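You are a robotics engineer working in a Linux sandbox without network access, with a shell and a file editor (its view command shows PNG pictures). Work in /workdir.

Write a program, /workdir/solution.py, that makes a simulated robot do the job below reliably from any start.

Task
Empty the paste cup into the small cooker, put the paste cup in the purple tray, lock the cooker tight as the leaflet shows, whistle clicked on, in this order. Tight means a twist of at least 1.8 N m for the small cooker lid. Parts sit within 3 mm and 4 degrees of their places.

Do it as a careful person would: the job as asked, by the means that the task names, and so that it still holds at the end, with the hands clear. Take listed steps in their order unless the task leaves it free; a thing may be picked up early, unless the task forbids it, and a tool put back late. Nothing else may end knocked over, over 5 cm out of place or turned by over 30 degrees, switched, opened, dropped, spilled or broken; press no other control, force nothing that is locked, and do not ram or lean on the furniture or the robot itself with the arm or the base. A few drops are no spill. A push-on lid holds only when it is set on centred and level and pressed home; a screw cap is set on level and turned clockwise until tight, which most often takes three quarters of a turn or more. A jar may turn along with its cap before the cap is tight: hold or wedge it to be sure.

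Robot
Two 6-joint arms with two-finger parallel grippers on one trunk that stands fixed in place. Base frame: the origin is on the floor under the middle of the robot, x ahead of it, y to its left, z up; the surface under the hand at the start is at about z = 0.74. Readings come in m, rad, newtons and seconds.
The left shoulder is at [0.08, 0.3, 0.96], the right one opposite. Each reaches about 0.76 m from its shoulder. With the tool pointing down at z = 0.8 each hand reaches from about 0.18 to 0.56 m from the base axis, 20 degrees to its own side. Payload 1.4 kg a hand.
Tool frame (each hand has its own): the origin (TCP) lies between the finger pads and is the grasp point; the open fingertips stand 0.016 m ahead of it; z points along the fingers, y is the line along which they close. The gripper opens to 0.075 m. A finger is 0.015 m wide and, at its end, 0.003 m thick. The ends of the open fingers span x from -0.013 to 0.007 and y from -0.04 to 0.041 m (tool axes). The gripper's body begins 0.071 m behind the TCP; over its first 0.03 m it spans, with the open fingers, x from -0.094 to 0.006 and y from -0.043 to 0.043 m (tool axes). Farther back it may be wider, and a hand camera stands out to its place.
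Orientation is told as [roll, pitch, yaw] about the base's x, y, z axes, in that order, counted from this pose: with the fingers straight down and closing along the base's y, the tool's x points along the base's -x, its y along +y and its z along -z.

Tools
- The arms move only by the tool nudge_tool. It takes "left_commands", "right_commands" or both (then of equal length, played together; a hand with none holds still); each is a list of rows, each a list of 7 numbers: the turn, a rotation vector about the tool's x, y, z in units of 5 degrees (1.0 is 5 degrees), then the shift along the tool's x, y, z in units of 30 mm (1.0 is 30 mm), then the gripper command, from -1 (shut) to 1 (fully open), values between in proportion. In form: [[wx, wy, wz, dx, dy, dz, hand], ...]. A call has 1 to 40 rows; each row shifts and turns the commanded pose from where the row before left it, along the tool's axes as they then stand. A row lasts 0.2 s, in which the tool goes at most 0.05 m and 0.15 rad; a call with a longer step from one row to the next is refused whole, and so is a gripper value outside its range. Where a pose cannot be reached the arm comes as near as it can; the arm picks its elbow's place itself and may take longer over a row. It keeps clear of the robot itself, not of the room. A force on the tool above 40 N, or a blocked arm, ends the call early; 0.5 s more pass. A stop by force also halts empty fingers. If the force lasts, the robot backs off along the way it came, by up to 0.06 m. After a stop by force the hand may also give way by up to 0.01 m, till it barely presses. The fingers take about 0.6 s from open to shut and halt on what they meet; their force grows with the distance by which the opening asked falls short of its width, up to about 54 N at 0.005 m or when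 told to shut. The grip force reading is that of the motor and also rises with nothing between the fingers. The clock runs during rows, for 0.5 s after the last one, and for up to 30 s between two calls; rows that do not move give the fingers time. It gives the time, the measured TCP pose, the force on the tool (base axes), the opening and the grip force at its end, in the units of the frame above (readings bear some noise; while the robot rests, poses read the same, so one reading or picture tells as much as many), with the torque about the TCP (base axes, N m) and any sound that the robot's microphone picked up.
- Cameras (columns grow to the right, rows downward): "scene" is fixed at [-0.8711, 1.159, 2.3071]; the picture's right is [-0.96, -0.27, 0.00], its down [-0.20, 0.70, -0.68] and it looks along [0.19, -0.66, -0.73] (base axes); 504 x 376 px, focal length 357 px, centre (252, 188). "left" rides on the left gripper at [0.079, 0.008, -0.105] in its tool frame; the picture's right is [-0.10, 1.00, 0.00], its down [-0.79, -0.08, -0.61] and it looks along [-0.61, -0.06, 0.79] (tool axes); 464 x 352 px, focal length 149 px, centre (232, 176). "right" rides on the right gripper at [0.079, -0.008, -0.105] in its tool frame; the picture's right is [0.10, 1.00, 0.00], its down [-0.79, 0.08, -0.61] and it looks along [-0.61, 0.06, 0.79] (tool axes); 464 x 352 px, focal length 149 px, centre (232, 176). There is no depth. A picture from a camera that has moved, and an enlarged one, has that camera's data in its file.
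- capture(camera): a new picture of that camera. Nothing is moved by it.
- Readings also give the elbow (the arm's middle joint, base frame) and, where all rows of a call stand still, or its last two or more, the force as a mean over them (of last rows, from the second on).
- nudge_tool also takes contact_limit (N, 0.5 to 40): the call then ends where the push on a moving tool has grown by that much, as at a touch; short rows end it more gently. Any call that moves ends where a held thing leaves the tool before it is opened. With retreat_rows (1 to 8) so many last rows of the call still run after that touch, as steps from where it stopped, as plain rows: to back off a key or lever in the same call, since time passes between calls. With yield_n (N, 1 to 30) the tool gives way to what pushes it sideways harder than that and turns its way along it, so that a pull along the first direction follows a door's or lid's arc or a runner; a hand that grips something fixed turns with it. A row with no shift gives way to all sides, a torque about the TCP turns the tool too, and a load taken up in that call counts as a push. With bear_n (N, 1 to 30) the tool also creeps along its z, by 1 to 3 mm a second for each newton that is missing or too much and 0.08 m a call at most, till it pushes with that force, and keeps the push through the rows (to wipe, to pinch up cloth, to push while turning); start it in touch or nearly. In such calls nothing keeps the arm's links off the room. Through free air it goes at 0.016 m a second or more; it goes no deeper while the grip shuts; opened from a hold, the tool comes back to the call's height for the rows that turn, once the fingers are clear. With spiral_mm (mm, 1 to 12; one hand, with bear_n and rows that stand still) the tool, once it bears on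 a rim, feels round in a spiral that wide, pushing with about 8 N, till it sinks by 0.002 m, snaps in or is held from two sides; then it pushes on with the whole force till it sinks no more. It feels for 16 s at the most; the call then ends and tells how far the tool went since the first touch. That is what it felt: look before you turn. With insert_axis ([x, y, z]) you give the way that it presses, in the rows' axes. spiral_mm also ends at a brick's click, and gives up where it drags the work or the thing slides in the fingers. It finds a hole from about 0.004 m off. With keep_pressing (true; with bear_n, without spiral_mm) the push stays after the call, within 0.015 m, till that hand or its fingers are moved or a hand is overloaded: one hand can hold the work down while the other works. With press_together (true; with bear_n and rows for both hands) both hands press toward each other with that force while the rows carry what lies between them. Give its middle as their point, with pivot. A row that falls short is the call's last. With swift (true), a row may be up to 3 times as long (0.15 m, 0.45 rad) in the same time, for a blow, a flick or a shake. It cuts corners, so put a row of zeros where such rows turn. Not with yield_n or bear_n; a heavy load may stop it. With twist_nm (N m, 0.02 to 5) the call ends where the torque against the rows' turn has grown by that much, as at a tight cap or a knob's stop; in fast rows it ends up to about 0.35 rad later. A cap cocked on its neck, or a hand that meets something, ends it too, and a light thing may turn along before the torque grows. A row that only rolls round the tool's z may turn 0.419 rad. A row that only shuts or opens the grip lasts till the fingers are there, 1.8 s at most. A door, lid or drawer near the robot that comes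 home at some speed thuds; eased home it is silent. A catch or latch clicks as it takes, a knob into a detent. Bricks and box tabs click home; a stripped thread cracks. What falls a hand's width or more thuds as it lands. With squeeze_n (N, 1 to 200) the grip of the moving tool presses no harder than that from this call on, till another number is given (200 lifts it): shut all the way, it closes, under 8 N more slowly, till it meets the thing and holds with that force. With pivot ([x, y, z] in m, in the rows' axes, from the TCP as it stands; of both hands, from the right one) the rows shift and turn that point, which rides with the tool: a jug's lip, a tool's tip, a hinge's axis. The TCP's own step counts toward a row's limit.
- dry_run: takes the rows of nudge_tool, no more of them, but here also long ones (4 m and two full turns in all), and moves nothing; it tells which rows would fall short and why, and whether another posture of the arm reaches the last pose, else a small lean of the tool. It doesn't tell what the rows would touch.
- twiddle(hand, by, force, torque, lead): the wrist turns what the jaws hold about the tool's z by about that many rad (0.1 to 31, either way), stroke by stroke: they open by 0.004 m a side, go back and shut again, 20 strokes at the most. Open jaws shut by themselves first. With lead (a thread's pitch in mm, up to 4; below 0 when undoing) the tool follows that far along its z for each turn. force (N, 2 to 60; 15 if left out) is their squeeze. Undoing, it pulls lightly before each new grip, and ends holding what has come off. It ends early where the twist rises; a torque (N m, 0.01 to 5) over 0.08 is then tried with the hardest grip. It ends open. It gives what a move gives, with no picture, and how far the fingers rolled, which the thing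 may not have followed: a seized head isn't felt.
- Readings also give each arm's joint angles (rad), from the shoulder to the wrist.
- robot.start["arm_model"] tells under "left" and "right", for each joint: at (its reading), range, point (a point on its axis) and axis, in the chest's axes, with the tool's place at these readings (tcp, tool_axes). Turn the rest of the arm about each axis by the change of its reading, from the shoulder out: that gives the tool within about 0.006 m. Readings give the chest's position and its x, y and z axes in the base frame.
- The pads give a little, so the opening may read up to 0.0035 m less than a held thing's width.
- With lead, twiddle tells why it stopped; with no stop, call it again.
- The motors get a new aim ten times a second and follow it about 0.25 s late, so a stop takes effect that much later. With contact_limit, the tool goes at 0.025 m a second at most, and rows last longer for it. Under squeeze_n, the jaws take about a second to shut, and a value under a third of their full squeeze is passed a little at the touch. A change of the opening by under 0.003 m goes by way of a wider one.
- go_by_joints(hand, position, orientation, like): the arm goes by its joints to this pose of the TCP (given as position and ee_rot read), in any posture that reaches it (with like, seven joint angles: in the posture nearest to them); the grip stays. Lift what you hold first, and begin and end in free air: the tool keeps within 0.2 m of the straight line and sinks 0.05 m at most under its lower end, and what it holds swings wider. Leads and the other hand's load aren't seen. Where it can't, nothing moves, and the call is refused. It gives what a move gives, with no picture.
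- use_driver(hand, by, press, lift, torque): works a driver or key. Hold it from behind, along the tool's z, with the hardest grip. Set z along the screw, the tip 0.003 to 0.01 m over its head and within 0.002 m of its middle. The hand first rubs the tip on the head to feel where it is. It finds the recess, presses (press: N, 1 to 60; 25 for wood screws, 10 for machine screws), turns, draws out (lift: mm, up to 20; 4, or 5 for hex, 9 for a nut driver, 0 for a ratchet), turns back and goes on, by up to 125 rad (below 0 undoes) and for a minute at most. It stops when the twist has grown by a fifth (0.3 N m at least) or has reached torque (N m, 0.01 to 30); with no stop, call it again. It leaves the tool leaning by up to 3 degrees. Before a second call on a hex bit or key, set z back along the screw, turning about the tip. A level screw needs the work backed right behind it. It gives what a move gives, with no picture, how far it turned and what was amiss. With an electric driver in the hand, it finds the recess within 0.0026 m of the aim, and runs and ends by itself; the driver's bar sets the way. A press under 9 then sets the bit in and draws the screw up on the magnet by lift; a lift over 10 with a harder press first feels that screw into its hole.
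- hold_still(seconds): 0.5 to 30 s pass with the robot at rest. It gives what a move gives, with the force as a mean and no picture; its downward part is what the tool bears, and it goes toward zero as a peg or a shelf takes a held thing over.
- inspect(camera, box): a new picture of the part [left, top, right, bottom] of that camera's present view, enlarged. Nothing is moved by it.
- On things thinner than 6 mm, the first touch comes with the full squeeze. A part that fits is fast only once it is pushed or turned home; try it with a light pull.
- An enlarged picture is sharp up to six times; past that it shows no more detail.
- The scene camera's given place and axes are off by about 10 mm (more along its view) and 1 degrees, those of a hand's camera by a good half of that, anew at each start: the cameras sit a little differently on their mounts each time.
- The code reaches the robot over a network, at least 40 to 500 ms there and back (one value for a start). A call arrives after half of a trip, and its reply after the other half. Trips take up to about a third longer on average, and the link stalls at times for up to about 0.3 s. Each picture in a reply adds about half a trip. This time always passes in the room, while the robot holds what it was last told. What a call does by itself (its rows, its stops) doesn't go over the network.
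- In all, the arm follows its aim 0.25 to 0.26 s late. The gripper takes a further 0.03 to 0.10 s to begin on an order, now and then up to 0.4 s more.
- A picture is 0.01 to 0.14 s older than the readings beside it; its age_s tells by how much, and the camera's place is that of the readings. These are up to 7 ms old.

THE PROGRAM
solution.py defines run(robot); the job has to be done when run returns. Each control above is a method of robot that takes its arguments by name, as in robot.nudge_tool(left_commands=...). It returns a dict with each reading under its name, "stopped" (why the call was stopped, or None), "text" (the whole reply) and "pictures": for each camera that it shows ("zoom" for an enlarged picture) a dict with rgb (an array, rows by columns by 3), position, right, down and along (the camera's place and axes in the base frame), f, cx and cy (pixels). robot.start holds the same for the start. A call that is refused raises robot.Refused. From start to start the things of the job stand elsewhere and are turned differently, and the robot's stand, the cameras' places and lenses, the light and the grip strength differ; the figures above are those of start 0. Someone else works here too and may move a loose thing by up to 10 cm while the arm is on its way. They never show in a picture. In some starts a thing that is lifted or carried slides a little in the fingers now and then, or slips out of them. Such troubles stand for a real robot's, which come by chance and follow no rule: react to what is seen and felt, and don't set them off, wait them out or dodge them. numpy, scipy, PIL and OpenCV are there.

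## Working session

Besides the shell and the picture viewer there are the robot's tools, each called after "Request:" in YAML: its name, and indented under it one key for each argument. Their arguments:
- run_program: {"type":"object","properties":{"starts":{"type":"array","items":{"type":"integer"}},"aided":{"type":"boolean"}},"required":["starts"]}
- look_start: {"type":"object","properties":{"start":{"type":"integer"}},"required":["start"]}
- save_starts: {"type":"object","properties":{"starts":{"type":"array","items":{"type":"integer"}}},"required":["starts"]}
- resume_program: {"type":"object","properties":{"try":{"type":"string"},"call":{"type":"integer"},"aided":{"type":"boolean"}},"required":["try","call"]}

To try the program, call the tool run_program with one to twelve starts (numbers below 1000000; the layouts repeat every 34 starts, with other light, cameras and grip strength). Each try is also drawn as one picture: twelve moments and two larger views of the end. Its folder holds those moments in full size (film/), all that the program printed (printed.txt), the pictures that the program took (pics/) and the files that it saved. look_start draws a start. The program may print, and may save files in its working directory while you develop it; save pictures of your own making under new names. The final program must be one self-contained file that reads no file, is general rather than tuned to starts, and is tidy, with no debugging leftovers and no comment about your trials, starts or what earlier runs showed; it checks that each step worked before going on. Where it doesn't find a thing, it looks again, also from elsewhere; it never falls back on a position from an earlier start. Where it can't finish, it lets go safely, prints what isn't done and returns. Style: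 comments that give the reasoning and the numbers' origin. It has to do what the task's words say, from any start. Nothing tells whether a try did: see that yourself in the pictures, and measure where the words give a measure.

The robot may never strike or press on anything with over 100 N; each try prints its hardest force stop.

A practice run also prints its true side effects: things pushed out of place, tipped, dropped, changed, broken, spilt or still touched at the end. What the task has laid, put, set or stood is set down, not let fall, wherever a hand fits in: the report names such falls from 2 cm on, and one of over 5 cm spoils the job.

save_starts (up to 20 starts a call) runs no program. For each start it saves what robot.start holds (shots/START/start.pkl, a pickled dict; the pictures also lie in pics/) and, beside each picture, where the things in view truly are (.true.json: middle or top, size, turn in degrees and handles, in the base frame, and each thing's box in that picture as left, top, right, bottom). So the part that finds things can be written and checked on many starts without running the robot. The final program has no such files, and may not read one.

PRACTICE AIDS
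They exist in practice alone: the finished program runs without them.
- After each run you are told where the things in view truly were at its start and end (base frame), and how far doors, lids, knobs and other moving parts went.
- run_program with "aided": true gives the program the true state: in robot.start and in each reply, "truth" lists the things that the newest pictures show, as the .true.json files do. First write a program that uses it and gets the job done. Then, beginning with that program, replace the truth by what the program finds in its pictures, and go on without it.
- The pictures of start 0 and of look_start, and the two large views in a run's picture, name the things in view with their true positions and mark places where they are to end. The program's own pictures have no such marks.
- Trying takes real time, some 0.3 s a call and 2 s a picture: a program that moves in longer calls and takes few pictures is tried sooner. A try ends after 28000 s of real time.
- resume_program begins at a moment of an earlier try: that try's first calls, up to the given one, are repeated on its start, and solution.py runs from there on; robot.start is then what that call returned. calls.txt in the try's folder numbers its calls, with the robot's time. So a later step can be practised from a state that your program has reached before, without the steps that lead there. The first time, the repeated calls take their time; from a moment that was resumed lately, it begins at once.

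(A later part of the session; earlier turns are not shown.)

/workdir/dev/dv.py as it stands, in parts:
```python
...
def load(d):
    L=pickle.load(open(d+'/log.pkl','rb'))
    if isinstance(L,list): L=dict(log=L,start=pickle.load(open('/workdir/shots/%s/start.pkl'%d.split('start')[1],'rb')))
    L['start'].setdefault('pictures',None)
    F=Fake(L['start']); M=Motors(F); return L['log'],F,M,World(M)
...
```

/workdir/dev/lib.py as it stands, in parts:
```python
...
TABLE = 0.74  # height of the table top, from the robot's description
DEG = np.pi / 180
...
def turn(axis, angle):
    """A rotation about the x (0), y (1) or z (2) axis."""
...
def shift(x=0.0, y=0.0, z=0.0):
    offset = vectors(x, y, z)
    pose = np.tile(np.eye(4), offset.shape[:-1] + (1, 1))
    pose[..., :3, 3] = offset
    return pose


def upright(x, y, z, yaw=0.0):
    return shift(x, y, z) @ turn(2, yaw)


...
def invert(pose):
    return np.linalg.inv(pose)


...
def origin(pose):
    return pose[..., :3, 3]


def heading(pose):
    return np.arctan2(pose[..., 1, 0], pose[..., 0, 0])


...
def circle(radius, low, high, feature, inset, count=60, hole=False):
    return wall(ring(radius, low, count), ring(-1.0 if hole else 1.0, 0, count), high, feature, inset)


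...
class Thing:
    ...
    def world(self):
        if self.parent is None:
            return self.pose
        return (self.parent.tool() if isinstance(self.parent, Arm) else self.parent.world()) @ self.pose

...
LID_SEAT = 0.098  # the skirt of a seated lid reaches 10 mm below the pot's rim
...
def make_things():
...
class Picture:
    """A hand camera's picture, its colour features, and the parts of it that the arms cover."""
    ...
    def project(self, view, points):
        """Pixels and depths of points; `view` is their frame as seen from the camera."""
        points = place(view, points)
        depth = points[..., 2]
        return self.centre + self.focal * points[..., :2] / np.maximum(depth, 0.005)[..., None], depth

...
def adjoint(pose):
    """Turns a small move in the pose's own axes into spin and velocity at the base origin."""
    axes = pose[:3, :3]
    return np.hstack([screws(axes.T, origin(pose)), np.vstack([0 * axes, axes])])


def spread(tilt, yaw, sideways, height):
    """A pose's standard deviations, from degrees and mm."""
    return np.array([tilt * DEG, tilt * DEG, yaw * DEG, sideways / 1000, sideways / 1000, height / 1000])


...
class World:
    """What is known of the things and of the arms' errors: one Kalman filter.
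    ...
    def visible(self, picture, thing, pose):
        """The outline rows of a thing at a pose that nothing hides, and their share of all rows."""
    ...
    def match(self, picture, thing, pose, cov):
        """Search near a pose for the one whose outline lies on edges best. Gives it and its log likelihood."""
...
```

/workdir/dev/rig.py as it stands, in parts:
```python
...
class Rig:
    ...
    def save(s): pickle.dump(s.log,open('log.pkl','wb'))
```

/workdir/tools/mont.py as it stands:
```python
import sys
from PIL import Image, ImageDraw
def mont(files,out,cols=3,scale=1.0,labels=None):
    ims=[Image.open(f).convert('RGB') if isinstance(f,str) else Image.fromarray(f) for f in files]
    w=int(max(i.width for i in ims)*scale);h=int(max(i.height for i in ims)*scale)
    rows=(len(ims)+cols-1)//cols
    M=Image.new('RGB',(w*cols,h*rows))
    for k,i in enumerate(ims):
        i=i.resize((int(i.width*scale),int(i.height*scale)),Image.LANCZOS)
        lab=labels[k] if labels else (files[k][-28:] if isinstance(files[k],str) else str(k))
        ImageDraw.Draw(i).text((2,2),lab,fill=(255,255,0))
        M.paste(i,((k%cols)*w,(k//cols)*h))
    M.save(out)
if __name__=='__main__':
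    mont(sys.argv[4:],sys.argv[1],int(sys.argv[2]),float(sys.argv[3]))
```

View /workdir/tmp/m.png

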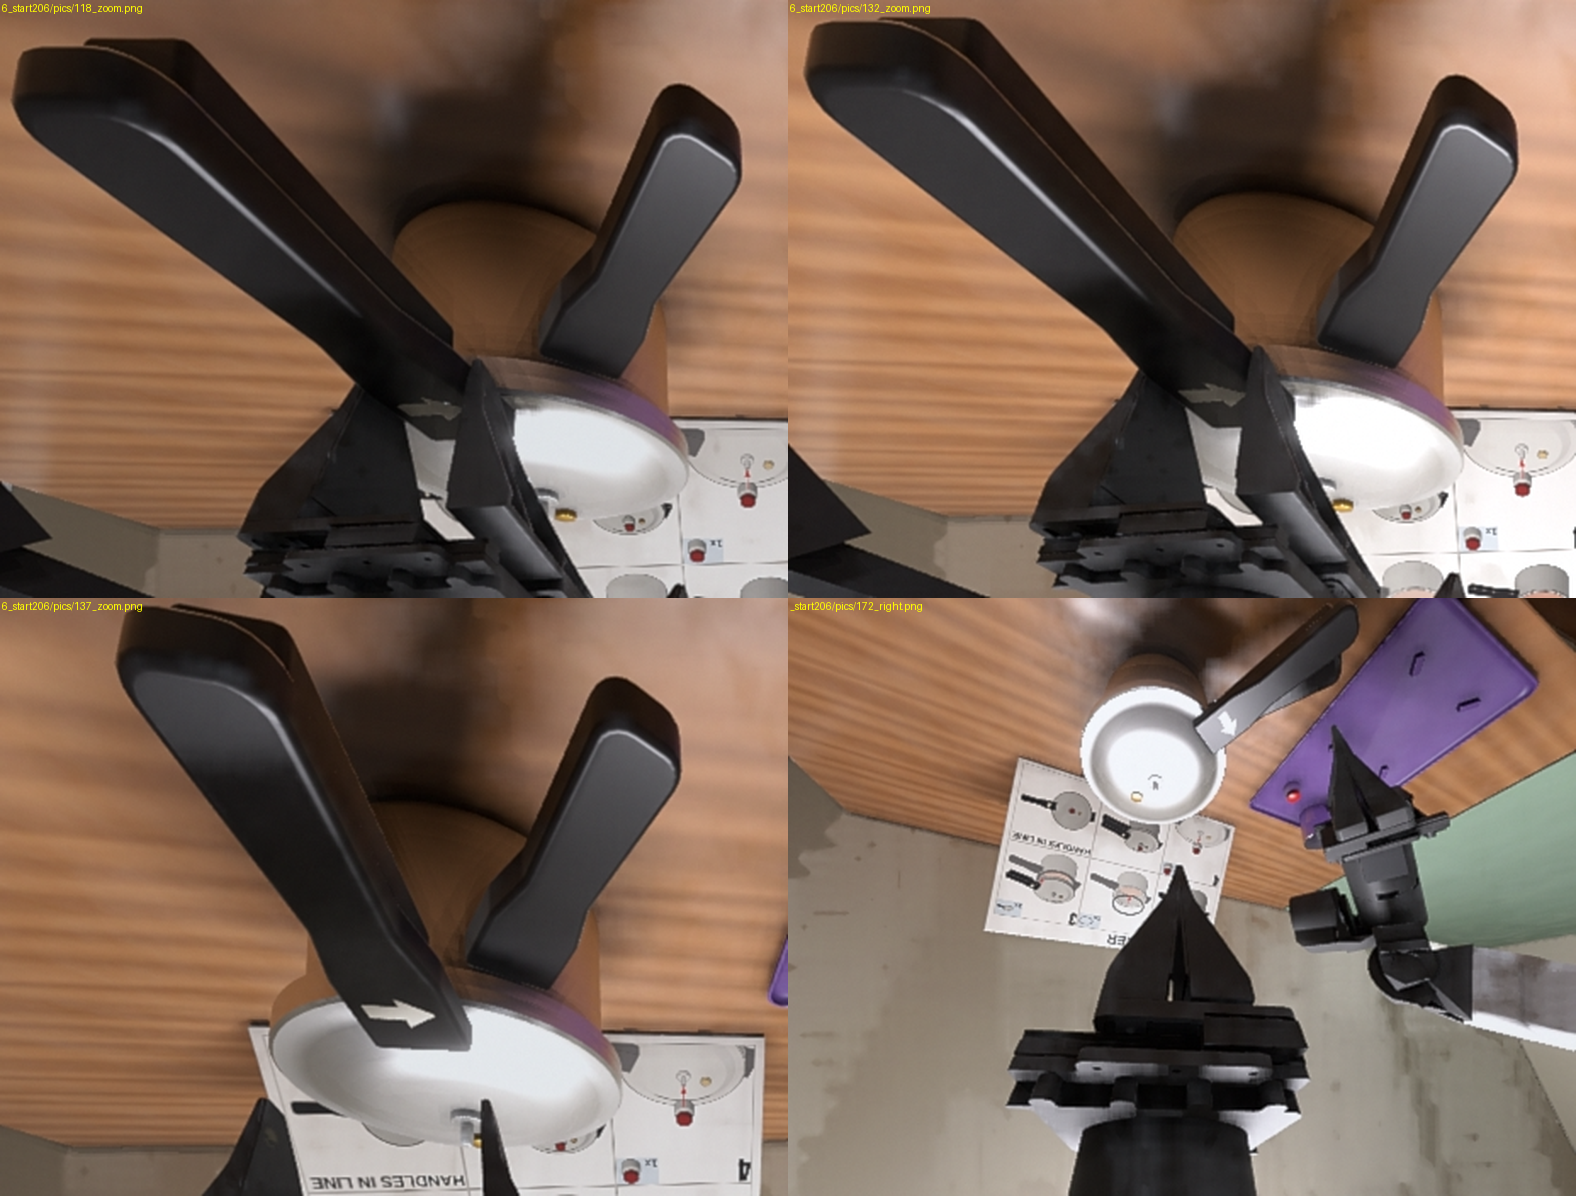

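```bash
cd /workdir && sed -n 200,330p src/30_things.py; cat tmp/t2.py | head -60; cat dev/rec.py
```

```text
    return ring(radius, 0, 12)[:, ::-1] + [0, 0, z]


def make_things():
    # Upright steel walls mirror the table, so only their upper faces look grey.
    blocks, edges = handle(0.0737, 0.0888)
    pot = Thing(
        "pot",
        [Drum(0.076, 0, 0.1), Drum(0.0845, 0.101, 0.108), Block((-0.104, -0.075), (-0.023, 0.023), 0.077, 0.086),
         *blocks],
        [(GREY, ring(0.079, 0.107, 24), 1), (GREY, ring(0.06, 0.107, 12), -0.4), (GREY, ring(0.098, 0.107, 16), -0.6)],
        [circle(0.0842, 0.1075, 0.108, GREY, 0.004), circle(0.0738, 0.1028, 0.1056, GREY, 0.004, 48, hole=True), *edges,
         flanks(*ring(0.0759, 0, 120).T[:2], 0.015, 0.07), arc(0.0752, 0.0078, ANY, 0.004, 12),
         border([(x, y, 0.0783, 0.085) for x, y in ((-0.088, 0.023), (-0.104, 0.023), (-0.104, 0))], GREY, 0.005)],
        turns=True)
    blocks, edges = handle(0.017, 0.0316)
    lid = Thing(
        "lid",
        [Drum(0.089, 0, 0.016), Drum(0.05, 0.01, 0.025), Drum(0.004, 0.02, 0.05),
         Block((0.1, 0.195), (-0.0107, 0.0107), 0, 0.017), *blocks],
        [(GREY, ring(0.035, 0.025, 8), 0.5), (GREY, ring(0.064, 0.02, 20), 0.5), (GREY, ring(0.105, 0.006, 24), -1)],
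        [circle(0.0866, 0.0131, 0.0167, GREY, 0.005, 72), arc(0.0882, 0, ANY, 0.004, 24), *edges,
         border([(0.19, 0.0107, 0.001, 0.017), (0.11, 0.0107, 0.001, 0.017)], GLOSS, 0.005)],
        turns=True, weight=3.2, centre=(0.06, 0, 0.02),
        # Leaning, it mirrors the table. There remain the white arrow, the dark handle, and the brass valve on grey.
        marks=[(WHITE, vectors(0.1, [-0.008, 0, 0.008], 0.0316), 0.3),
               (WHITE, vectors([0.082, 0.118] * 3, np.repeat([-0.008, 0, 0.008], 2), 0.0316), -0.3),
               (DARK, vectors(np.linspace(0.125, 0.205, 6), 0, 0.028), 0.2), (GREY, vectors([-0.035], 0, 0.028), -0.15),
               (GREY, np.vstack([ring(0.02, 0.025, 4), ring(0.055, 0.022, 10)]), 0.3)])
    gasket = Thing(
        "gasket", [Drum(0.0805, 0, 0.006, hole=0.0725)],
        [(DARK, ring(GASKET_RADIUS, 0.003, 24), 1), (DARK, ring(0.063, 0.003, 12), -0.5),
         (DARK, ring(0.09, 0.003, 12), -0.5)],
        [circle(0.0805, 0.0005, 0.0041, DARK, 0.004), circle(0.0721, 0.0005, 0.0041, DARK, 0.004, hole=True)],
        weight=0.2)
    cup = Thing(
        "cup", [Drum(0.028, 0, 0.072)],
        [(YELLOW, ring(0.018, 0.072, 12), 1), (YELLOW, ring(0.038, 0.072, 12), -1)],
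        [circle(0.0274, 0.0715, 0.0715, STEEL, 0.004, 36),
         silhouette([(0.0232, 0), (0.0247, 0.002), (0.0276, 0.0715)], STEEL, 0.004, 28)],
        weight=1.0, centre=(0, 0, 0.03), stances=lying(0.0247, 0.036, 87.6),
        side=[(STEEL, back(0.026, [0.006, 0.026, 0.046, 0.066]), 1), (STEEL, halo(0.05, 0.036) * [1, 0.8, 1], -1)])
    whistle = Thing(
        "whistle", [Drum(0.014, 0, 0.018), Drum(0.011, 0.018, 0.031)],
        [(RED, ring(0.006, 0.029, 6), 1), (RED, ring(0.024, 0.025, 10), -1)],
        [silhouette([(0.0111, 0.0192), (0.0111, 0.029), (0.0092, 0.0306), (0.003, 0.031)], RED, 0.004, 36),
         silhouette([(0.012, 0), (0.014, 0.003), (0.014, 0.015), (0.0111, 0.0192)], ANY, 0.004, 24)],
        weight=0.6, centre=(0, 0, 0.012), stances=lying(0.015, 0.025, 93),
        side=[(RED, back(0.011, [0.024, 0.028]), 1), (RED, halo(0.022, 0.025), -1),
              (GREY, back(0.014, [0.005, 0.012]), 0.4), (GREY, halo(0.03, 0.015), -0.4)])
    cup.full = True
    sides = [[(0.1092, 0), (0.1092, 0.14)], [(0.095, 0.1542), (-0.095, 0.1542)], [(-0.1092, 0.14), (-0.1092, 0)]]
    tray = Thing(
        "tray",
        [Block((x - 0.004, x + 0.004), (-0.155, 0.155), 0, 0.014) for x in (-0.106, 0.106)]
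        + [Block((-0.11, 0.11), (y - 0.004, y + 0.004), 0, 0.014) for y in (-0.151, 0.151)],
        [(PURPLE, ring(r, 0, int(110 * r) + 3), 2.5 * r * (1 - (r / 0.18)**2)) for r in np.arange(0.015, 0.21, 0.02)],
        [border([(x, y, 0.009, 0.009) for x, y in side], PURPLE, 0.006, 0.012) for side in sides], turns=True)
    # The gasket's posts and the leaflet are only ever obstacles. The leaflet is a tent card that faces the robot.
    spans = [((middle - 0.01, middle + 0.01), (-0.003, 0.003)) for middle in (-GASKET_RADIUS, GASKET_RADIUS)]
    posts = Thing("posts", [Block(*span[::way], 0, GASKET_REST) for span in spans for way in (1, -1)], [], [])

    def face(ys, zs):
        return vectors(0.364 * np.array(zs)[:, None], ys, np.array(zs)[:, None]).reshape(-1, 3)
    across, upward = np.linspace(-0.2, 0.2, 12), np.linspace(0.01, 0.25, 8)
    leaflet = Thing(
        "leaflet", [Block((x, 0.2), (-0.24, 0.24), 0, top) for x, top in ((-0.012, 0.09), (0.02, 0.18), (0.05, 0.27))],
        [(WHITE, face(across, upward), 1), (WHITE, face(across, [0.008]), 0.5),
         (GREY, face(across, [0]) - [0.012, 0, 0], -0.6),
         (WHITE, face([-0.2, 0.2], upward), 0.4), (WHITE, face([-0.225, 0.225], upward), -0.4)], [])
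    return tray, pot, lid, cup, gasket, whistle, posts, leaflet


# A finger's section at some heights along the tool's z: its thickness at the camera's side (x = 5.6 mm)
# and the x of its far edge, in mm.
FINGER_Z = np.array([-62, -41, -33, -25, -17, -9, -1, 7, 13.4, 15.5])
FINGER_THICKNESS = np.array([22, 20.3, 17, 13.6, 10.1, 7.1, 5.8, 4.3, 3.1, 1.5])
FINGER_FAR = np.array([-85, -55, -47.3, -40.8, -34.3, -28.1, -21.5, -13.4, -6.9, -4.4])


def finger_edges(width, side, z):
    """Points on a finger's outer near edge, inner near edge and far edge."""
    inner = width * 500 - 0.12
    return [vectors(x, side * y, z) / 1000 for x, y in (
        (5.6, inner + np.interp(z, FINGER_Z, FINGER_THICKNESS)), (5.6, inner),
        (np.interp(z, FINGER_Z, FINGER_FAR), inner + 0.041 * (15 - z)))]


def make_fingers(arm):
    """The fingers as a thing of known place, by which the camera's mount is calibrated."""
    def outline(_):
        rows = []
        for side in (-1, 1):
            near = finger_edges(arm.width, side, np.linspace(-38, 12.5, 30))[0]
            far = finger_edges(arm.width, side, np.linspace(-23, 12, 22))[2]
            tip = vectors(0.0051, side * (arm.width / 2 + np.array([0.0006, 0.0009, 0.0012])), 0.016)
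            for points, normal in ((near, [0, side, 0]), (far, [0, -side, 0]), (tip, [0, 0, 1])):
                rows.append(edge_rows(points, normal, np.gradient(points, axis=0) * 1000, DARK, 0.0015))
        return np.vstack(rows)
    fingers = Thing("fingers", [], [], [outline])
    fingers.pose, fingers.parent = np.eye(4), arm
    return fingers


def balls(points, radius):
    return np.concatenate([points, np.broadcast_to(radius, points.shape[:-1])[..., None]], -1)


def hand_parts(width):
    """The hand as convex groups of balls (x, y, z, radius) in tool axes; the fingers come first."""
    parts = []
    for side in (-1, 1):
        outer, inner, far = finger_edges(width, side, FINGER_Z)
        parts.append(balls(np.vstack([outer, inner, far, (outer + far)[:5] / 2]), 0.0005))
    body = itertools.product(np.linspace(-0.08, -0.008, 4), np.linspace(-0.04, 0.04, 4), [-0.085])
    return parts + [balls(np.array(list(body)), 0.017), balls(vectors(-0.044, 0, [-0.115, -0.14, -0.166]), 0.034),
                    np.array([[0.086, 0, -0.113, 0.02], [0.055, 0, -0.125, 0.01], [0.025, 0, -0.125, 0.01]])]


def link_parts(joints):
    """Upper arm, forearm and wrist link as rows of balls in the base frame."""
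    parts = []
    for first, count, radius in ((1, 5, 0.04), (2, 7, 0.035), (3, 2, 0.038)):
        a, b = joints[..., first:first + 1, :], joints[..., first + 1:first + 2, :]
        parts.append(balls(a + (b - a) * np.linspace(0, 1, count)[:, None], radius))
    return parts


def arm_parts(arm, q, width):
    tool, joints = arm.chain(q)
    return [balls(place(tool, part[:, :3]), part[:, 3]) for part in hand_parts(width)] + link_parts(joints)
import sys; sys.path[:0]=['/workdir/dev']
from replay import *
def load(d,n):
    d='/workdir/runs/'+d
    L=pickle.load(open(d+'/log.pkl','rb')); L['start']['pictures']=None; F=Fake(L['start']); M=Motors(F); W=World(M); P=Planner(W); restore(d,n,M,W)
    S=pickle.load(open(d+'/state%03d.pkl'%n,'rb'))
    for t,f in zip(W.things,S['fallen']): t.fallen=f
    return M,W,P
def lidgoal(W):
    return Goal(W.pot,(upright(0, 0, LID_SEAT, LOCK_TURN) @ shift(-0.08) @ turn(1, -1.5 * DEG) @ shift(0.08))[None],entry=.008)
if __name__=='__main__':
  for d,n in (('043_start33',101),('043_start0',103),('043_start7',66)):
    M,W,P=load(d,n); t=W.lid; h=P.holds[t]; print(d,t.fallen,np.round(t.world()[:3],2).tolist())
    for a in M.arms:
        moves=backed(t.world()@h.tools,RISE[:,None,None]); q=a.solve(moves)
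        print(a.name,'slack',np.round(a.slack(q).min(0).ravel()/DEG),'room',np.round(P.clearance(a,q,h.opening,t,None,(t,None)).min(0).ravel()*1e3),'end',np.round(P.access(a,t,lidgoal(W))[0].ravel(),1))
        if a.name=='right': print(np.round(q[0,:,0]/DEG)); 
    print(np.round(M.arms[1].limits/DEG))
# ---- dev harness
import pickle, time as _time
np.set_printoptions(precision=4, suppress=True, linewidth=200)
def say(*a):
    with open('say.txt', 'a') as f: print(*a, file=f)
class Rec:
    def __init__(s, robot):
        s.robot = robot; s.start = robot.start; s.Refused = robot.Refused; s.n = 0; s.t = {}; s.log = []; s.moves = []; s.last = robot.start; s.truth = {o['name']: o for o in robot.start.get('truth', [])}; s.fresh = []; s.old = {}
    def __getattr__(s, k):
        def f(**kw):
            s.n += 1; t0 = _time.time(); r = s.old.pop(s.n, None) or getattr(s.robot, k)(**kw); s.t[k] = s.t.get(k, 0) + _time.time() - t0
            for l in r['text'].splitlines():
                if r.get('stopped') or any(w in l for w in ('short', 'reach', 'heard', 'clear')): say('    TEXT', l[:200]) if ':' not in l[:30] or any(w in l for w in ('short', 'reach', 'heard', 'clear', 'stop')) else 0
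            if 'left_position' in r: s.last = r; s.moves.append((s.n, {a: b for a, b in r.items() if a not in ('pictures', 'truth')}))
            if r.get('truth'): s.truth.update({o['name']: o for o in r['truth']}); s.fresh = [o['name'] for o in r['truth']]
            if k in ('capture', 'inspect'):
                s.log.append(dict(n=s.n, h=kw['camera'], box=kw.get('box'), cam=list(r['pictures'].values())[0], r={a: b for a, b in s.last.items() if a not in ('pictures', 'text', 'truth')}, truth=dict(s.truth), fresh=s.fresh))
            return r
        return f
    def replay(s, d, last):
        L = pickle.load(open('/workdir/runs/%s/log.pkl' % d, 'rb'))
        s.old = {n: dict(dict(text=''), **m) for n, m in L['moves'] if n <= last}
        s.old.update({e['n']: dict(text='', pictures={'x': e['cam']}, truth=[e['truth'][k] for k in e['fresh']]) for e in L['log'] if e['n'] <= last})
    def save(s): pickle.dump(dict(start={k: v for k, v in s.start.items() if k != 'pictures'}, log=s.log, moves=s.moves), open('log.pkl', 'wb'))
```

```bash
cd /workdir && cat src/50_plan.py
```

```text
# ------------------------------------------------------------------ planning

ROOM = 0.010  # least clearance at the work, about twice the calibrated error of the hand
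TRANSIT = 0.025  # least clearance on the way, where the soft arm strays more
SHY = 0.04  # more between the arms, since the robot's own guard halts them up to 6 cm apart
SLACK = 3.5 * DEG  # kept from the joints' limits, for friction lag and later corrections
RISE = np.array([0, 0.025, 0.06])  # every grasp and every place is entered from above, through these heights
ALL_ROUND = np.arange(0, 360, 10) * DEG
SHELF = [Block((-0.3, 0.168), (-0.42, 0.42), 0, 0.87), Drum(0.06, 0, 2)]  # the robot's own shelf and mast

PUSH_POINT = np.array([-0.006, 0, 0.015])  # the shut fingertips' corner that meets a handle's side
PUSH_HEIGHT = {1: 0.076, -1: LID_SEAT + 0.017}  # low on the pot's handle and on the lid's, as pushing fingers ride up
# Readings of the twist, in N m. The joints' friction may add 0.5 to the 1.8 that are asked; some more is aimed at.
TIGHT, TWIST = 2.3, 2.6
LOCK_STEP = 3 * DEG  # 1 cm at the handles' ends, over which the soft arms gain about 5 N
LOCK_TURN = 36.5 * DEG  # from setting the lid on to its stop, where the handles are in line


class Hold:
    """How a thing is held.

    `tools` are tool poses in its frame, each with a merit. The jaws come with `opening` and stop at
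    `width`. `allowed` is the error that the grasp bears, in mm: along the hand, along the jaws, and upward.
    """

    def __init__(self, tools, merit, opening, width, allowed, yaws=ALL_ROUND):
        self.tools = turn(2, yaws) @ tools[:, None]  # a round thing may be held from any side
        self.merit, self.opening, self.width = np.asarray(merit, float), opening, width
        self.allowed, self.yaws = allowed, yaws


class Goal:
    """Poses at which a thing may be set down, each with a merit, relative to the thing that is to bear it.

    A close fit has an `entry`: the height above the seat at which the thing must be centred.
    """

    def __init__(self, support, poses, merit=0.0, entry=None):
        self.support, self.poses, self.merit, self.entry = support, poses, merit + np.zeros(len(poses)), entry

    def frame(self):
        return np.eye(4) if self.support is None else self.support.world()


def make_holds(world):
    """The hand leans outward, since that adds reach and brings the work into its camera's view.

    Tilts are in degrees. The cup's and the whistle's odd ones are for picking them up when they have fallen over.
    """
    cup, rim, lid, knob = (np.array(tilts) for tilts in (
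        (25, 35, 45, 55, -40, -52, -70, -90, 90, 110, 130), (38, 38, 26, 26, 46, 46), (20, 32, 8, -6, 20, 32, 8, 41),
        (40, 28, 48, -42, -55, -72, -90, 65, 78, 92, 108, 122, 136)))
    # The gasket is pinched across its section, the fingertips' lower corner level with its underside.
    corner = 0.016 * np.cos(rim * DEG) + 0.006 * np.sin(rim * DEG)
    by_the_ends = shift(z=0.0155) @ turn(0, np.array([90, -90]) * DEG)
    sides, backward = np.array([1, -1] * 3), np.repeat([0, 1], 4)
    return {
        world.cup: Hold(hand(0, 0, 0.047, 0, cup * DEG), -1.5 * (abs(cup - 40) > 20), OPEN, 0.0535, (2, 3, 4)),
        world.gasket: Hold(hand(GASKET_RADIUS, -0.004 * sides, corner, sides * np.pi / 2, rim * DEG),
                           -abs(rim - 38) / 50, 0.03, 0.0068, (5, 2, 1.2)),
        # The lid is heavy, so it is held where the handle joins it.
        world.lid: Hold(hand(0.105, 0, 0.031 + 0.002 * (lid > 40), np.pi * (1 - backward), lid * DEG),
                        -abs(lid - 20) / 80 - 0.15 * backward, 0.07, 0.0386, (3, 2, 2), yaws=np.zeros(1)),
        world.whistle: Hold(np.vstack([hand(0, 0, np.where(knob > 60, 0.009, 0.02), 0, knob * DEG), by_the_ends]),
                            np.r_[-np.minimum(abs(knob - 40) / 50, 1), -1, -1], 0.048, 0.0272, (1.2, 2.5, 2.5))}


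def backed(tools, distance):
    """Tool poses drawn back upward, yet square to the jaws, so that these stay astride what lies between them."""
    jaws = tools[..., :3, 1]
    return shift(*np.moveaxis(np.asarray(distance)[..., None] * unit(UP - jaws * jaws[..., 2:]), -1, 0)) @ tools


def gap(solid, frame, parts):
    """The least distance from a solid or thing at a frame to each group of balls."""
    return (solid.distance(place(invert(frame), parts[..., :3])) - parts[..., 3]).min(-1)


def gap_between(parts, others):
    apart = cdist(parts.reshape(-1, 4)[:, :3], others[:, :3]) - others[:, 3]
    return (apart.min(1).reshape(parts.shape[:-1]) - parts[..., 3]).min(-1)


class Planner:
    """Chooses among sampled poses by reach and by clearance from all that is known to be there."""

    def __init__(self, world):
        self.world, self.arms, self.holds = world, world.arms, make_holds(world)

    def other(self, arm):
        return self.arms[arm is self.arms[0]]

    def bulk(self, arm, q):
        """An arm and what it holds, as balls."""
        parts, thing = arm_parts(arm, q, arm.width), self.world.held(arm)
        if thing:
            parts.append(balls(place(arm.tool(q) @ thing.pose, thing.skin), 0.004))
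        return np.concatenate(parts, -2)

    def clearance(self, arm, q, width, carried=None, grip=None, touch=(), others=None):
        """The room around an arm in each posture. Fingers and a carried thing may meet the things in `touch`."""
        parts = arm_parts(arm, q, width)
        if grip is not None:
            parts.insert(0, balls(place(arm.tool(q) @ grip, carried.skin), 0.0))
        fine, coarse = np.concatenate(parts[:-6], -2), np.concatenate(parts[-6:], -2)
        whole = np.concatenate(parts[:-3], -2)
        # Fingers go where they are sent more exactly than the wrist does, so they need less room.
        room = np.minimum(fine[..., 2].min(-1) + 0.022, (coarse[..., 2] - coarse[..., 3]).min(-1) - TRAY_FLOOR) - TABLE
        room = np.min([room, *(gap(solid, np.eye(4), whole) for solid in SHELF),
                       gap(Drum(0.075, 0, 1.1), shift(*arm.base[:2]), whole),
                       *(0.1 * length(q - snag) for snag in arm.snags)], axis=0)
        for thing in self.world.things:
            if thing.pose is not None and thing is not carried and thing.holder() is None:
                room = np.minimum(room, gap(thing, thing.world(), coarse))
                if thing not in touch and (thing.parent or thing) not in touch:
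                    room = np.minimum(room, gap(thing, thing.world(), fine) + 0.005)
        if others is not None:
            room = np.minimum(room, gap_between(np.concatenate(parts, -2), others) - SHY)
        return room

    def rate(self, arm, tools, width, carried=None, grip=None, touch=(), others=None, need=ROOM):
        """Scores of up to 2 for moves, whose poses run along the first axis; minus infinity if impossible."""
        q = arm.solve(tools)
        slack, score = arm.slack(q).min(0), np.full(q.shape[1:-1], -np.inf)
        # The jaws may slant by 27 degrees, but a leaning lid has to be taken as its handle lies.
        good = (slack > SLACK) & ((abs(tools[0, ..., 2, 1]) < 0.45) | (carried is self.world.lid))
        if good.any():
            grip = None if grip is None else np.broadcast_to(grip, tools.shape)[:, good]
            room = self.clearance(arm, q[:, good], width, carried, grip, touch, others).min(0)
            score[good] = np.where(room > need, np.minimum(room / 0.022, 1), -np.inf)
            # Away from the joints' limits, with a straight wrist and with level jaws is best.
            score[good] += np.minimum(slack[good] / (15 * DEG), 1) - 0.15 * abs(q[0, good, 4])
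            score[good] -= 4 * abs(tools[0, good, 2, 1])
        return score

    def access(self, arm, thing, goal, tools=None):
        """For each of a goal's poses and each kind of hold: the best score, and its tool pose in the thing's frame."""
        hold = self.holds[thing]
        tools = hold.tools if tools is None else tools
        moves = shift(z=RISE[:, None, None, None]) @ goal.frame() @ goal.poses[:, None, None] @ tools
        score = self.rate(arm, moves, hold.opening, thing, invert(tools), touch=(goal.support,))
        return score.max(-1) + goal.merit[:, None], tools[np.arange(len(tools)), score.argmax(-1)]

    def grasps(self, arm, thing, need):
        """For each kind of hold: the best score for a thing where it is, and that tool pose in its frame."""
        hold = self.holds[thing]
        moves = backed(thing.world() @ hold.tools, RISE[:, None, None])
        score = self.rate(arm, moves, hold.opening, thing, touch=(thing, thing.parent), need=need)
        return score.max(-1), hold.tools[np.arange(len(score)), score.argmax(-1)]

    def transfer(self, thing, *make_goals):
        """The best arm, and its tool pose in a thing's frame, to take the thing to the first goal that allows it.

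        What has fallen or been moved may lie in a tight spot. Then less room has to do, down to a brush of a finger.
        """
        hold = self.holds[thing]
        for need, make_goal in itertools.product((ROOM, ROOM / 2, 0), make_goals):
            goal, best = None, (-np.inf,)
            for arm in self.arms:
                score, tools = self.grasps(arm, thing, need)
                for kind in np.flatnonzero(np.isfinite(score)):
                    goal = goal or make_goal()
                    end = self.access(arm, thing, goal, hold.tools[kind][None])[0].max(initial=-np.inf)
                    if thing.full:  # a cup that cannot go straight on to the tray will be set down for the other arm
                        end = self.pour(arm, invert(tools[kind]))[0] + max(0.5 * end, -0.3)
                    if score[kind] + hold.merit[kind] + end > best[0]:
                        best = score[kind] + hold.merit[kind] + end, arm, tools[kind]
            if np.isfinite(best[0]):
                return best[1:]
        raise Trouble("no grasp leads on with the %s" % thing.name)

    def room_at(self, thing, poses):
        """How far a thing would stand from all others at each of some poses; the tray does not count."""
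        skins = balls(place(poses, thing.skin), 0.0)
        return np.min([gap(each, each.world(), skins) for each in self.world.things
                       if each not in (thing, self.world.tray) and each.pose is not None and not each.holder()], axis=0)

    def free_places(self, thing):
        """Places on the table with room for a thing, the nearer the better."""
        world, count = self.world, 300 if thing.turns else 40
        x, y, yaw = world.random.uniform([*world.area[0], 0], [*world.area[1], 2 * np.pi], (10 * count, 3)).T
        spots = upright(x, y, TABLE, yaw)
        # A tall thing that has swung in the fingers may have to be set down leaning, and then rights itself.
        # The hold of one that had fallen may only allow laying it down, turned another way.
        stances = [np.eye(4)] + [shift(z=0.2 * thing.skin[0, 0]) @ turn(1, 12 * DEG)] * bool(thing.side)
        stances += [thing.stances[0]] * 2 if thing.side and thing.fallen and not thing.full else []
        spots, count = spots @ np.resize(stances, spots.shape), count * len(stances)
        # A place is beside the tray, or for a small thing well inside it.
        outside = (abs(place(invert(world.tray.world()) @ spots, thing.skin)[..., :2]) - TRAY_HALF).max(-1)
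        inside = (outside.max(1) < -0.03) & (thing is world.whistle)
        spots[inside, 2, 3] += TRAY_FLOOR
        spots = spots[(inside | (outside.min(1) > 0.015)) & (self.room_at(thing, spots) > 0.02)][:count]
        return Goal(None, spots, -length(origin(spots) - origin(thing.world())) - 2 * lean(spots))

    def stopover(self, thing, goal):
        """Free places to set a thing down for a new grasp, from which some hold leads on to the goal."""
        places = self.free_places(thing)
        merit = np.full(len(places.poses), -np.inf)
        for arm in self.arms:
            onward = self.access(arm, thing, goal)[0].max(0, initial=-np.inf) + self.holds[thing].merit
            good = np.isfinite(onward)
            if good.any():
                here = self.access(arm, thing, places, self.holds[thing].tools[good])[0]
                merit = np.maximum(merit, (here + onward[good]).max(1))
        return Goal(None, places.poses[np.isfinite(merit)], merit[np.isfinite(merit)])

    def tray_places(self):
        """Places for the cup, the better the more room they leave at the things that are handled later."""
        world, (x, y) = self.world, TRAY_HALF - 0.047
        poses = shift(np.linspace(-x, x, 4)[:, None], np.linspace(-y, y, 7), TRAY_FLOOR).reshape(-1, 4, 4)
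        spots = world.tray.world() @ poses
        room = self.room_at(world.cup, spots)
        good = (room > 0.012) & (length((origin(spots) - origin(world.gasket.world()))[:, :2]) > GASKET_RADIUS)
        return Goal(world.tray, poses[good], 10 * np.minimum(room[good], 0.06) - 0.6)

    def pour(self, arm, grip):
        """The best way to tip the held cup over the pot: (score, the cup's poses in the pot's frame)."""
        pot, cup = self.world.pot, self.world.cup
        angle = np.arange(0, 141, 10)[:, None, None] * DEG
        # The lip stays 1 cm short of the pot's axis, as the paste leaves it with some speed.
        lip = turn(2, ALL_ROUND[:, None]) @ shift(-0.01) @ turn(1, angle)
        tipped = lip @ shift(-0.028, 0, -0.072) @ turn(2, ALL_ROUND)
        above = pot.world() @ shift(z=0.165) @ tipped @ invert(grip)
        tipped = tipped[:, arm.slack(arm.solve(above[[0, 5, 11]])).min(0) > -5 * DEG]
        if tipped.shape[1] == 0:
            return -np.inf, None
        # It is as low as it can be with cup and hand 15 mm above the plane of the rim.
        body = np.vstack([*hand_parts(self.holds[cup].width), balls(place(grip, cup.skin), 0.0)])
        height = POT_TOP + 0.015 - (place(tipped @ invert(grip), body[:, :3])[..., 2] - body[:, 3]).min(-1)
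        tipped = shift(z=height) @ tipped
        q = arm.solve(pot.world() @ tipped @ invert(grip))
        slack = np.minimum.accumulate(arm.slack(q))
        smooth = abs(np.diff(q, axis=0, prepend=q[:1])).max(-1) < 35 * DEG
        room = self.clearance(arm, q, self.holds[cup].width, cup, grip)
        count = np.logical_and.accumulate((slack > 2.5 * DEG) & smooth & (room > ROOM)).sum(0)
        # The paste runs from 55 degrees on and is out by 110; more tilt clears the last of it.
        score = np.where(count > 11, 0.3 * (count - 12) + np.minimum(slack[11] / (10 * DEG), 1), -np.inf)
        score -= 12 * (height[6:12].max(0) - 0.16)
        best = np.argmax(score)
        return score[best], tipped[:count[best], best]

    def push_poses(self, pot, way, angles, radius, skew, tilt):
        """Tool poses that push, the pot's handle anticlockwise (way 1) or the lid's clockwise (way -1)."""
        tip = turn(2, angles) @ shift(radius, -way * 0.014, PUSH_HEIGHT[way]) @ turn(2, -angles)
        return pot @ tip @ hand(0, 0, 0, way * np.pi / 2 + skew, tilt) @ shift(*-PUSH_POINT)

    def pushes(self, pot, arm, way, radius, angles):
        """The ways for an arm to push a handle between two angles, as (score, role, last posture)."""
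        # With less than 55 degrees of tilt, the wide root of the fingers would meet the other handle.
        skew, tilt = (v.ravel() * DEG for v in np.meshgrid(np.arange(-40, 41, 10), (58, 64)))
        poses = self.push_poses(pot, way, np.array(angles)[[0, 0, 1], None], radius, skew, tilt)
        poses[0] = shift(z=0.04) @ poses[0]
        score = self.rate(arm, poses, 0.0, touch=(self.world.pot, self.world.lid)) - abs(skew) - abs(tilt - 58 * DEG)
        for i in np.flatnonzero(np.isfinite(score)):
            q = arm.solve(poses[2, i])
            if arm.slack(q + arm.deflection(q, way * pot[:3, 1] * 1.3 * TWIST / radius, PUSH_POINT)) > 0:
                yield score[i], (arm, way, radius, skew[i], tilt[i]), q

    def pushers(self, pot, angle):
        """Two arms that can push the handles together from an angle, as (arm, way, radius, skew, tilt); or None."""
        best = -np.inf, None
        for (holder, pusher), radius in itertools.product((self.arms, self.arms[::-1]), (0.195, 0.175, 0.155)):
            for a, b in itertools.product(self.pushes(pot, holder, 1, radius, (-9 * DEG, 3 * DEG)),
                                          self.pushes(pot, pusher, -1, radius, (angle + 10 * DEG, -5 * DEG))):
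                score = a[0] + b[0] + 40 * radius
                if score > best[0]:
                    room = gap_between(np.vstack(arm_parts(holder, a[2], 0)[2:]), np.vstack(arm_parts(pusher, b[2], 0)))
                    score -= 25 * max(0.045 - room, 0)  # the closer the hands, the less the robot lets them press
                    if room > 0.008 and score > best[0]:
                        best = score, [a[1], b[1]]
        return best[1]

    def aside(self, arm):
        """A posture on the arm's own side: high up if the hand is empty, else so low that a fall does no harm."""
        thing = self.world.held(arm)
        if thing is None:
            return arm.solve(hand(0.3, 0.48 * arm.side, 1.08, 35 * DEG * arm.side, 20 * DEG))
        x, z, yaw = (v.ravel() for v in np.meshgrid((0.32, 0.4, 0.48), (0.81, 0.86, 0.92, 0.98), ALL_ROUND))
        stance = np.eye(4) if thing.full else attitude(thing.world())
        tools = upright(x, 0.52 * arm.side, z, yaw) @ stance @ invert(thing.pose)
        score = self.rate(arm, tools[None], arm.width, thing, thing.pose, need=TRANSIT)
        return arm.solve(tools[np.argmax(score - 5 * z)])

    def line(self, arm, goal):
        """Joint angles for a straight move of the tool."""
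        step = difference(arm.tool(), goal)
        parts = np.linspace(0, 1, int(max(length(step[3:]) / 0.004, length(step[:3]) / 0.03)) + 2)[1:]
        path = arm.solve(arm.tool() @ small_move(parts[:, None] * step))
        if arm.slack(path[-1]) < -0.5 * DEG or abs(np.diff([arm.q, *path], axis=0)).max() > 15 * DEG:
            raise Trouble("a straight move is out of reach")
        return path

    def route(self, arm, goal, detours=True):
        """A free joint path to a posture: direct if possible, else by random points, mostly higher up; or None."""
        carried, random = self.world.held(arm), self.world.random
        grip, others = carried and carried.pose, self.bulk(self.other(arm), self.other(arm).q)

        def room(q):
            return self.clearance(arm, q, max(arm.width, arm.opening), carried, grip, others=others)

        def spare(q):
            """Room beyond what is needed. Near its ends a path needs little more than they have themselves."""
            away = length(origin(arm.tool(q)) - origin(arm.tool(ends))[:, None])
            return room(q) - np.minimum(TRANSIT, (own[:, None] - 0.002 + 0.15 * away).min(0))

        def leg(a, b):
            path = np.linspace(a, b, int(abs(b - a) @ [25, 25, 20, 10, 10, 4]) + 2)
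            if carried and carried.full:  # it has to stay upright
                poses = arm.tool(path) @ grip
                path = arm.solve(upright(*origin(poses).T, heading(poses)) @ invert(grip))
                if arm.slack(path).min() < DEG or abs(np.diff(path, axis=0)).max() > 25 * DEG:
                    return None
            return path if (spare(path) > 0).all() else None

        ends = np.array([arm.q, goal])
        own = room(ends)
        if own[1] < 0.3 * ROOM or arm.slack(goal) < 0:
            return None
        direct = leg(*ends)
        if direct is not None or not detours:
            return direct
        # Ways grow from both ends until a point is reached from both. The later rounds feel out of tight spots.
        trees = [[end[None]] for end in ends]
        for rank, scatter in enumerate((0.2, 0.5) + (0.08, 0.2, 0.4) * 3):
            if rank < 2:
                middles = arm.q + random.uniform(-0.1, 1.1, (400, 1)) * (goal - arm.q) - 0.25 * SHOULDER
            else:
                middles = random.choice([way[-1] for way in min(trees, key=len)], 120)
            points = middles + scatter * random.normal(size=middles.shape)
            points = points[arm.slack(points) > SLACK]
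            points = points[spare(points) > 0.01 * (rank < 2)]
            for point in points[np.argsort(length(points[:, None] - ends).sum(1))][:40]:
                reached = []
                for tree in trees:
                    nearest_way = min(tree, key=lambda way: length(way[-1] - point))
                    for way in tree[:1] + [nearest_way] * (nearest_way is not tree[0]):
                        step = leg(way[-1], point)
                        if step is not None:
                            reached.append(np.vstack([way, step]))
                            tree.append(reached[-1])
                            break
                if len(reached) == 2:
                    return np.vstack([reached[0], reached[1][::-1]])
        return None

    def viewpoints(self, arm, points, distance, slant, others=None):
        """A few unlike postures from which a camera sees some points, best first, clear of the balls `others`.

        `distance` and `slant` (from the vertical) are those that the line of sight should have.
        """
        middle = (points.min(0) + points.max(0)) / 2
        bearing = np.arctan2(*(middle - arm.base)[1::-1])
        yaws, tilts = bearing + np.arange(-100, 101, 20) * DEG, np.arange(-5, 56, 10) * DEG
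        yaw, tilt, far, aside = (v.ravel() for v in np.meshgrid(yaws, tilts, (0.8, 1, 1.25, 1.55), (-0.5, 0, 0.5)))
        # The part of the picture that the fingers leave free is centred 8 degrees off the tool's z.
        sight = vectors(-0.14, aside, 1)
        sight *= (far * distance / length(sight))[:, None]
        tools = hand(*middle, yaw, tilt) @ shift(*-(origin(arm.mount) + sight).T)
        score = self.rate(arm, tools[None], arm.width, others=others, need=TRANSIT)
        good = np.isfinite(score)
        if not good.any():
            return []
        eyes, seen = origin(tools[good] @ arm.mount)[:, None], place(invert(tools[good] @ arm.mount), points)
        shown = (abs(seen[..., 0]) < 1.3 * seen[..., 2]) & (abs(seen[..., 1] / seen[..., 2] + 0.62) < 0.5)
        rays = points - eyes
        for *centre, radius in () if others is None else others[others[:, 3] > 0.005]:
            along = np.clip(((centre - eyes) * rays).sum(-1) / length(rays)**2, 0, 1)
            shown &= length(eyes + along[..., None] * rays - centre) > radius + 0.008
        line = middle + (eyes - middle) * np.linspace(0.1, 0.7, 13)[:, None]
        for thing in self.world.things:
            if thing.pose is not None and not thing.holder() and gap(thing, thing.world(), balls(points, 0.0)) > 0.001:
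                shown &= gap(thing, thing.world(), balls(line, 0.01))[:, None] > 0
        steep = np.arccos((eyes[:, 0, 2] - middle[2]) / (far[good] * distance))
        score = (0.2 * score - abs(np.log(far)) - 0.3 * abs(aside))[good] + 4 * shown.mean(1) - 5 * (steep - slant)**2
        postures, order = [], np.argsort(-score)
        for q in arm.solve(tools[good][order[score[order] > score.max() - 0.8]]):
            if all(length(q - better) > 0.4 for better in postures):
                postures.append(q)
        return postures[:8]
```

```bash
cd /workdir && tools/build.sh >/dev/null 2>&1; tools/build.sh final; cat tools/build.sh; cat > tmp/rel.py <<'EOF'
import sys, json, glob; sys.path[:0]=['/workdir/dev']
from lib import *
from PIL import Image
np.set_printoptions(precision=1, suppress=True, linewidth=200)
class Cam:
    q=offset=np.zeros(6)
    def __init__(s,T): s.T=T
    def camera(s): return s.T
def pic(f):
    j=json.load(open(f[:-4]+'.json')); T=np.eye(4); R=np.array([j['right'],j['down'],j['along']]).T
    u,_,v=np.linalg.svd(R); T[:3,:3]=u@v; T[:3,3]=j['position']
    return Picture(dict(j,rgb=np.array(Image.open(f).convert('RGB'))),Cam(T),[])
def W():
    w=World.__new__(World); w.things=make_things(); w.tray,w.pot,w.lid,w.cup,w.gasket,w.whistle,w.posts,w.leaflet=w.things; w.random=np.random.default_rng(0); return w
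def covs(p,pose,rot,tr,own):
    A=adjoint(invert(pose))@adjoint(p.arm.camera()); c=A@np.diag(np.r_[[rot*DEG]*3,[tr/1000]*3]**2)@A.T
    return c+np.diag(own**2)
def draw(p,w,out):
    im=cv2.resize((p.colour*255).astype(np.uint8),None,fx=2,fy=2)
    for t,c in ((w.pot,(0,255,0)),(w.lid,(255,0,0))):
        rows,_=w.visible(p,t,t.world()); px,_=p.project(invert(p.arm.camera())@t.world(),rows[:,:3])
        for x in px: cv2.circle(im,tuple(int(v) for v in x*2),1,c,-1)
    Image.fromarray(im).save(out)
def rel(f,pot,ang,out=None):
    p=pic(f); w=W(); w.pot.pose=pot; w.lid.pose=pot@upright(0,0,LID_SEAT,ang*DEG)
    for rot,tr,own in ((2.5,7,spread(0,2,1,0)),(1,3,spread(.5,1,1,1)),(.5,2,spread(.5,1,1,1))):
        best=max((w.match(p,w.pot,pot,covs(p,pot,rot,tr,own)) for _ in range(3)),key=lambda x:x[1])
        p.arm.T=pot@invert(best[0])@p.arm.T
    s1=best[1]
    for own in (spread(3,4,4,4),spread(2,1,3,3),spread(2,1,3,3)):
        w.lid.pose,s2=max((w.match(p,w.lid,w.lid.pose,covs(p,w.lid.pose,0,0,own)) for _ in range(3)),key=lambda x:x[1])
    r=invert(pot)@w.lid.pose; h=heading(r); l=turn(2,-h)@r
    print(f[-30:],'score %d %d'%(s1,s2),'angle %.1f'%(h/DEG),'pitch(handle down) %.1f roll %.1f'%(l[0,2]/DEG,l[1,2]/DEG),'xyz',(origin(l)-[0,0,LID_SEAT])*1000)
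    if out: draw(p,w,out)
def potpose(x,y,a): return upright(x,y,TABLE,a*DEG)@shift(-0.055)
if __name__=='__main__':
    d='/workdir/runs/046_start206/pics/'
    for n,a in (('114_zoom',36),('116_zoom',36),('118_zoom',36),('128_zoom',36),('130_zoom',36),('132_zoom',36),('137_zoom',28)):
        rel(d+n+'.png',potpose(.509,-.157,150),a,'/workdir/tmp/r_%s.png'%n[:3])
    for n in ('172_right','186_left','190_zoom','218_zoom'):
        rel(d+n+'.png',potpose(.507,-.157,138),10,'/workdir/tmp/r_%s.png'%n[:3])
EOF
OMP_NUM_THREADS=1 python3 tmp/rel.py; python3 tools/mont.py tmp/m.png 2 0.85 tmp/r_132.png tmp/r_137.png tmp/r_172.png tmp/r_190.png
```

```text
#!/bin/bash
# build.sh [harness]: joins src/ into lib.py; solution.py is that, plus a dev harness if one is named
cd /workdir; python3 - "$@" <<'P'
import glob,sys
t="\n\n\n".join(open(f).read().strip("\n") for f in sorted(glob.glob("src/*.py")))+"\n"
open("dev/lib.py","w").write(t)
if sys.argv[1:]==["final"]: t="".join(l for l in t.splitlines(True) if "#DEV" not in l)
if len(sys.argv)>1:
    open("solution.py","w").write(t+("" if sys.argv[1]=="final" else "".join("\n\n"+open(f).read() for f in sys.argv[1:])))
P
046_start206/pics/114_zoom.png score 43 25 angle 36.4 pitch(handle down) -3.4 roll 1.0 xyz [-0.9 -0.7  0.3]
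046_start206/pics/116_zoom.png score 43 26 angle 36.4 pitch(handle down) 0.2 roll -0.2 xyz [-2.5  0.3 -1.1]
046_start206/pics/118_zoom.png score 43 25 angle 36.6 pitch(handle down) -0.0 roll 0.1 xyz [-1.9 -0.2 -0.8]
046_start206/pics/128_zoom.png score 43 25 angle 36.6 pitch(handle down) -2.7 roll -1.0 xyz [-1.4  0.7  1.5]
046_start206/pics/130_zoom.png score 44 25 angle 36.7 pitch(handle down) 1.5 roll -0.3 xyz [-2.8  0.  -0.1]
046_start206/pics/132_zoom.png score 45 26 angle 36.0 pitch(handle down) 1.1 roll -0.1 xyz [-1.6  0.4  0.3]
046_start206/pics/137_zoom.png score 47 27 angle 26.8 pitch(handle down) 4.9 roll 1.0 xyz [-1.1 -0.6  5.6]
46_start206/pics/172_right.png score 0 32 angle 10.4 pitch(handle down) 5.3 roll -1.7 xyz [ 9.2 -2.6  6.2]
046_start206/pics/186_left.png score 0 7 angle 8.3 pitch(handle down) -0.7 roll -0.5 xyz [-0.5 -3.1 -1.7]
046_start206/pics/190_zoom.png score 0 4 angle 6.3 pitch(handle down) 0.9 roll 0.6 xyz [ 4.4 -0.7 -4. ]
046_start206/pics/218_zoom.png score 0 5 angle 5.7 pitch(handle down) 2.6 roll 1.9 xyz [-0.8 -0.9  2. ]
```

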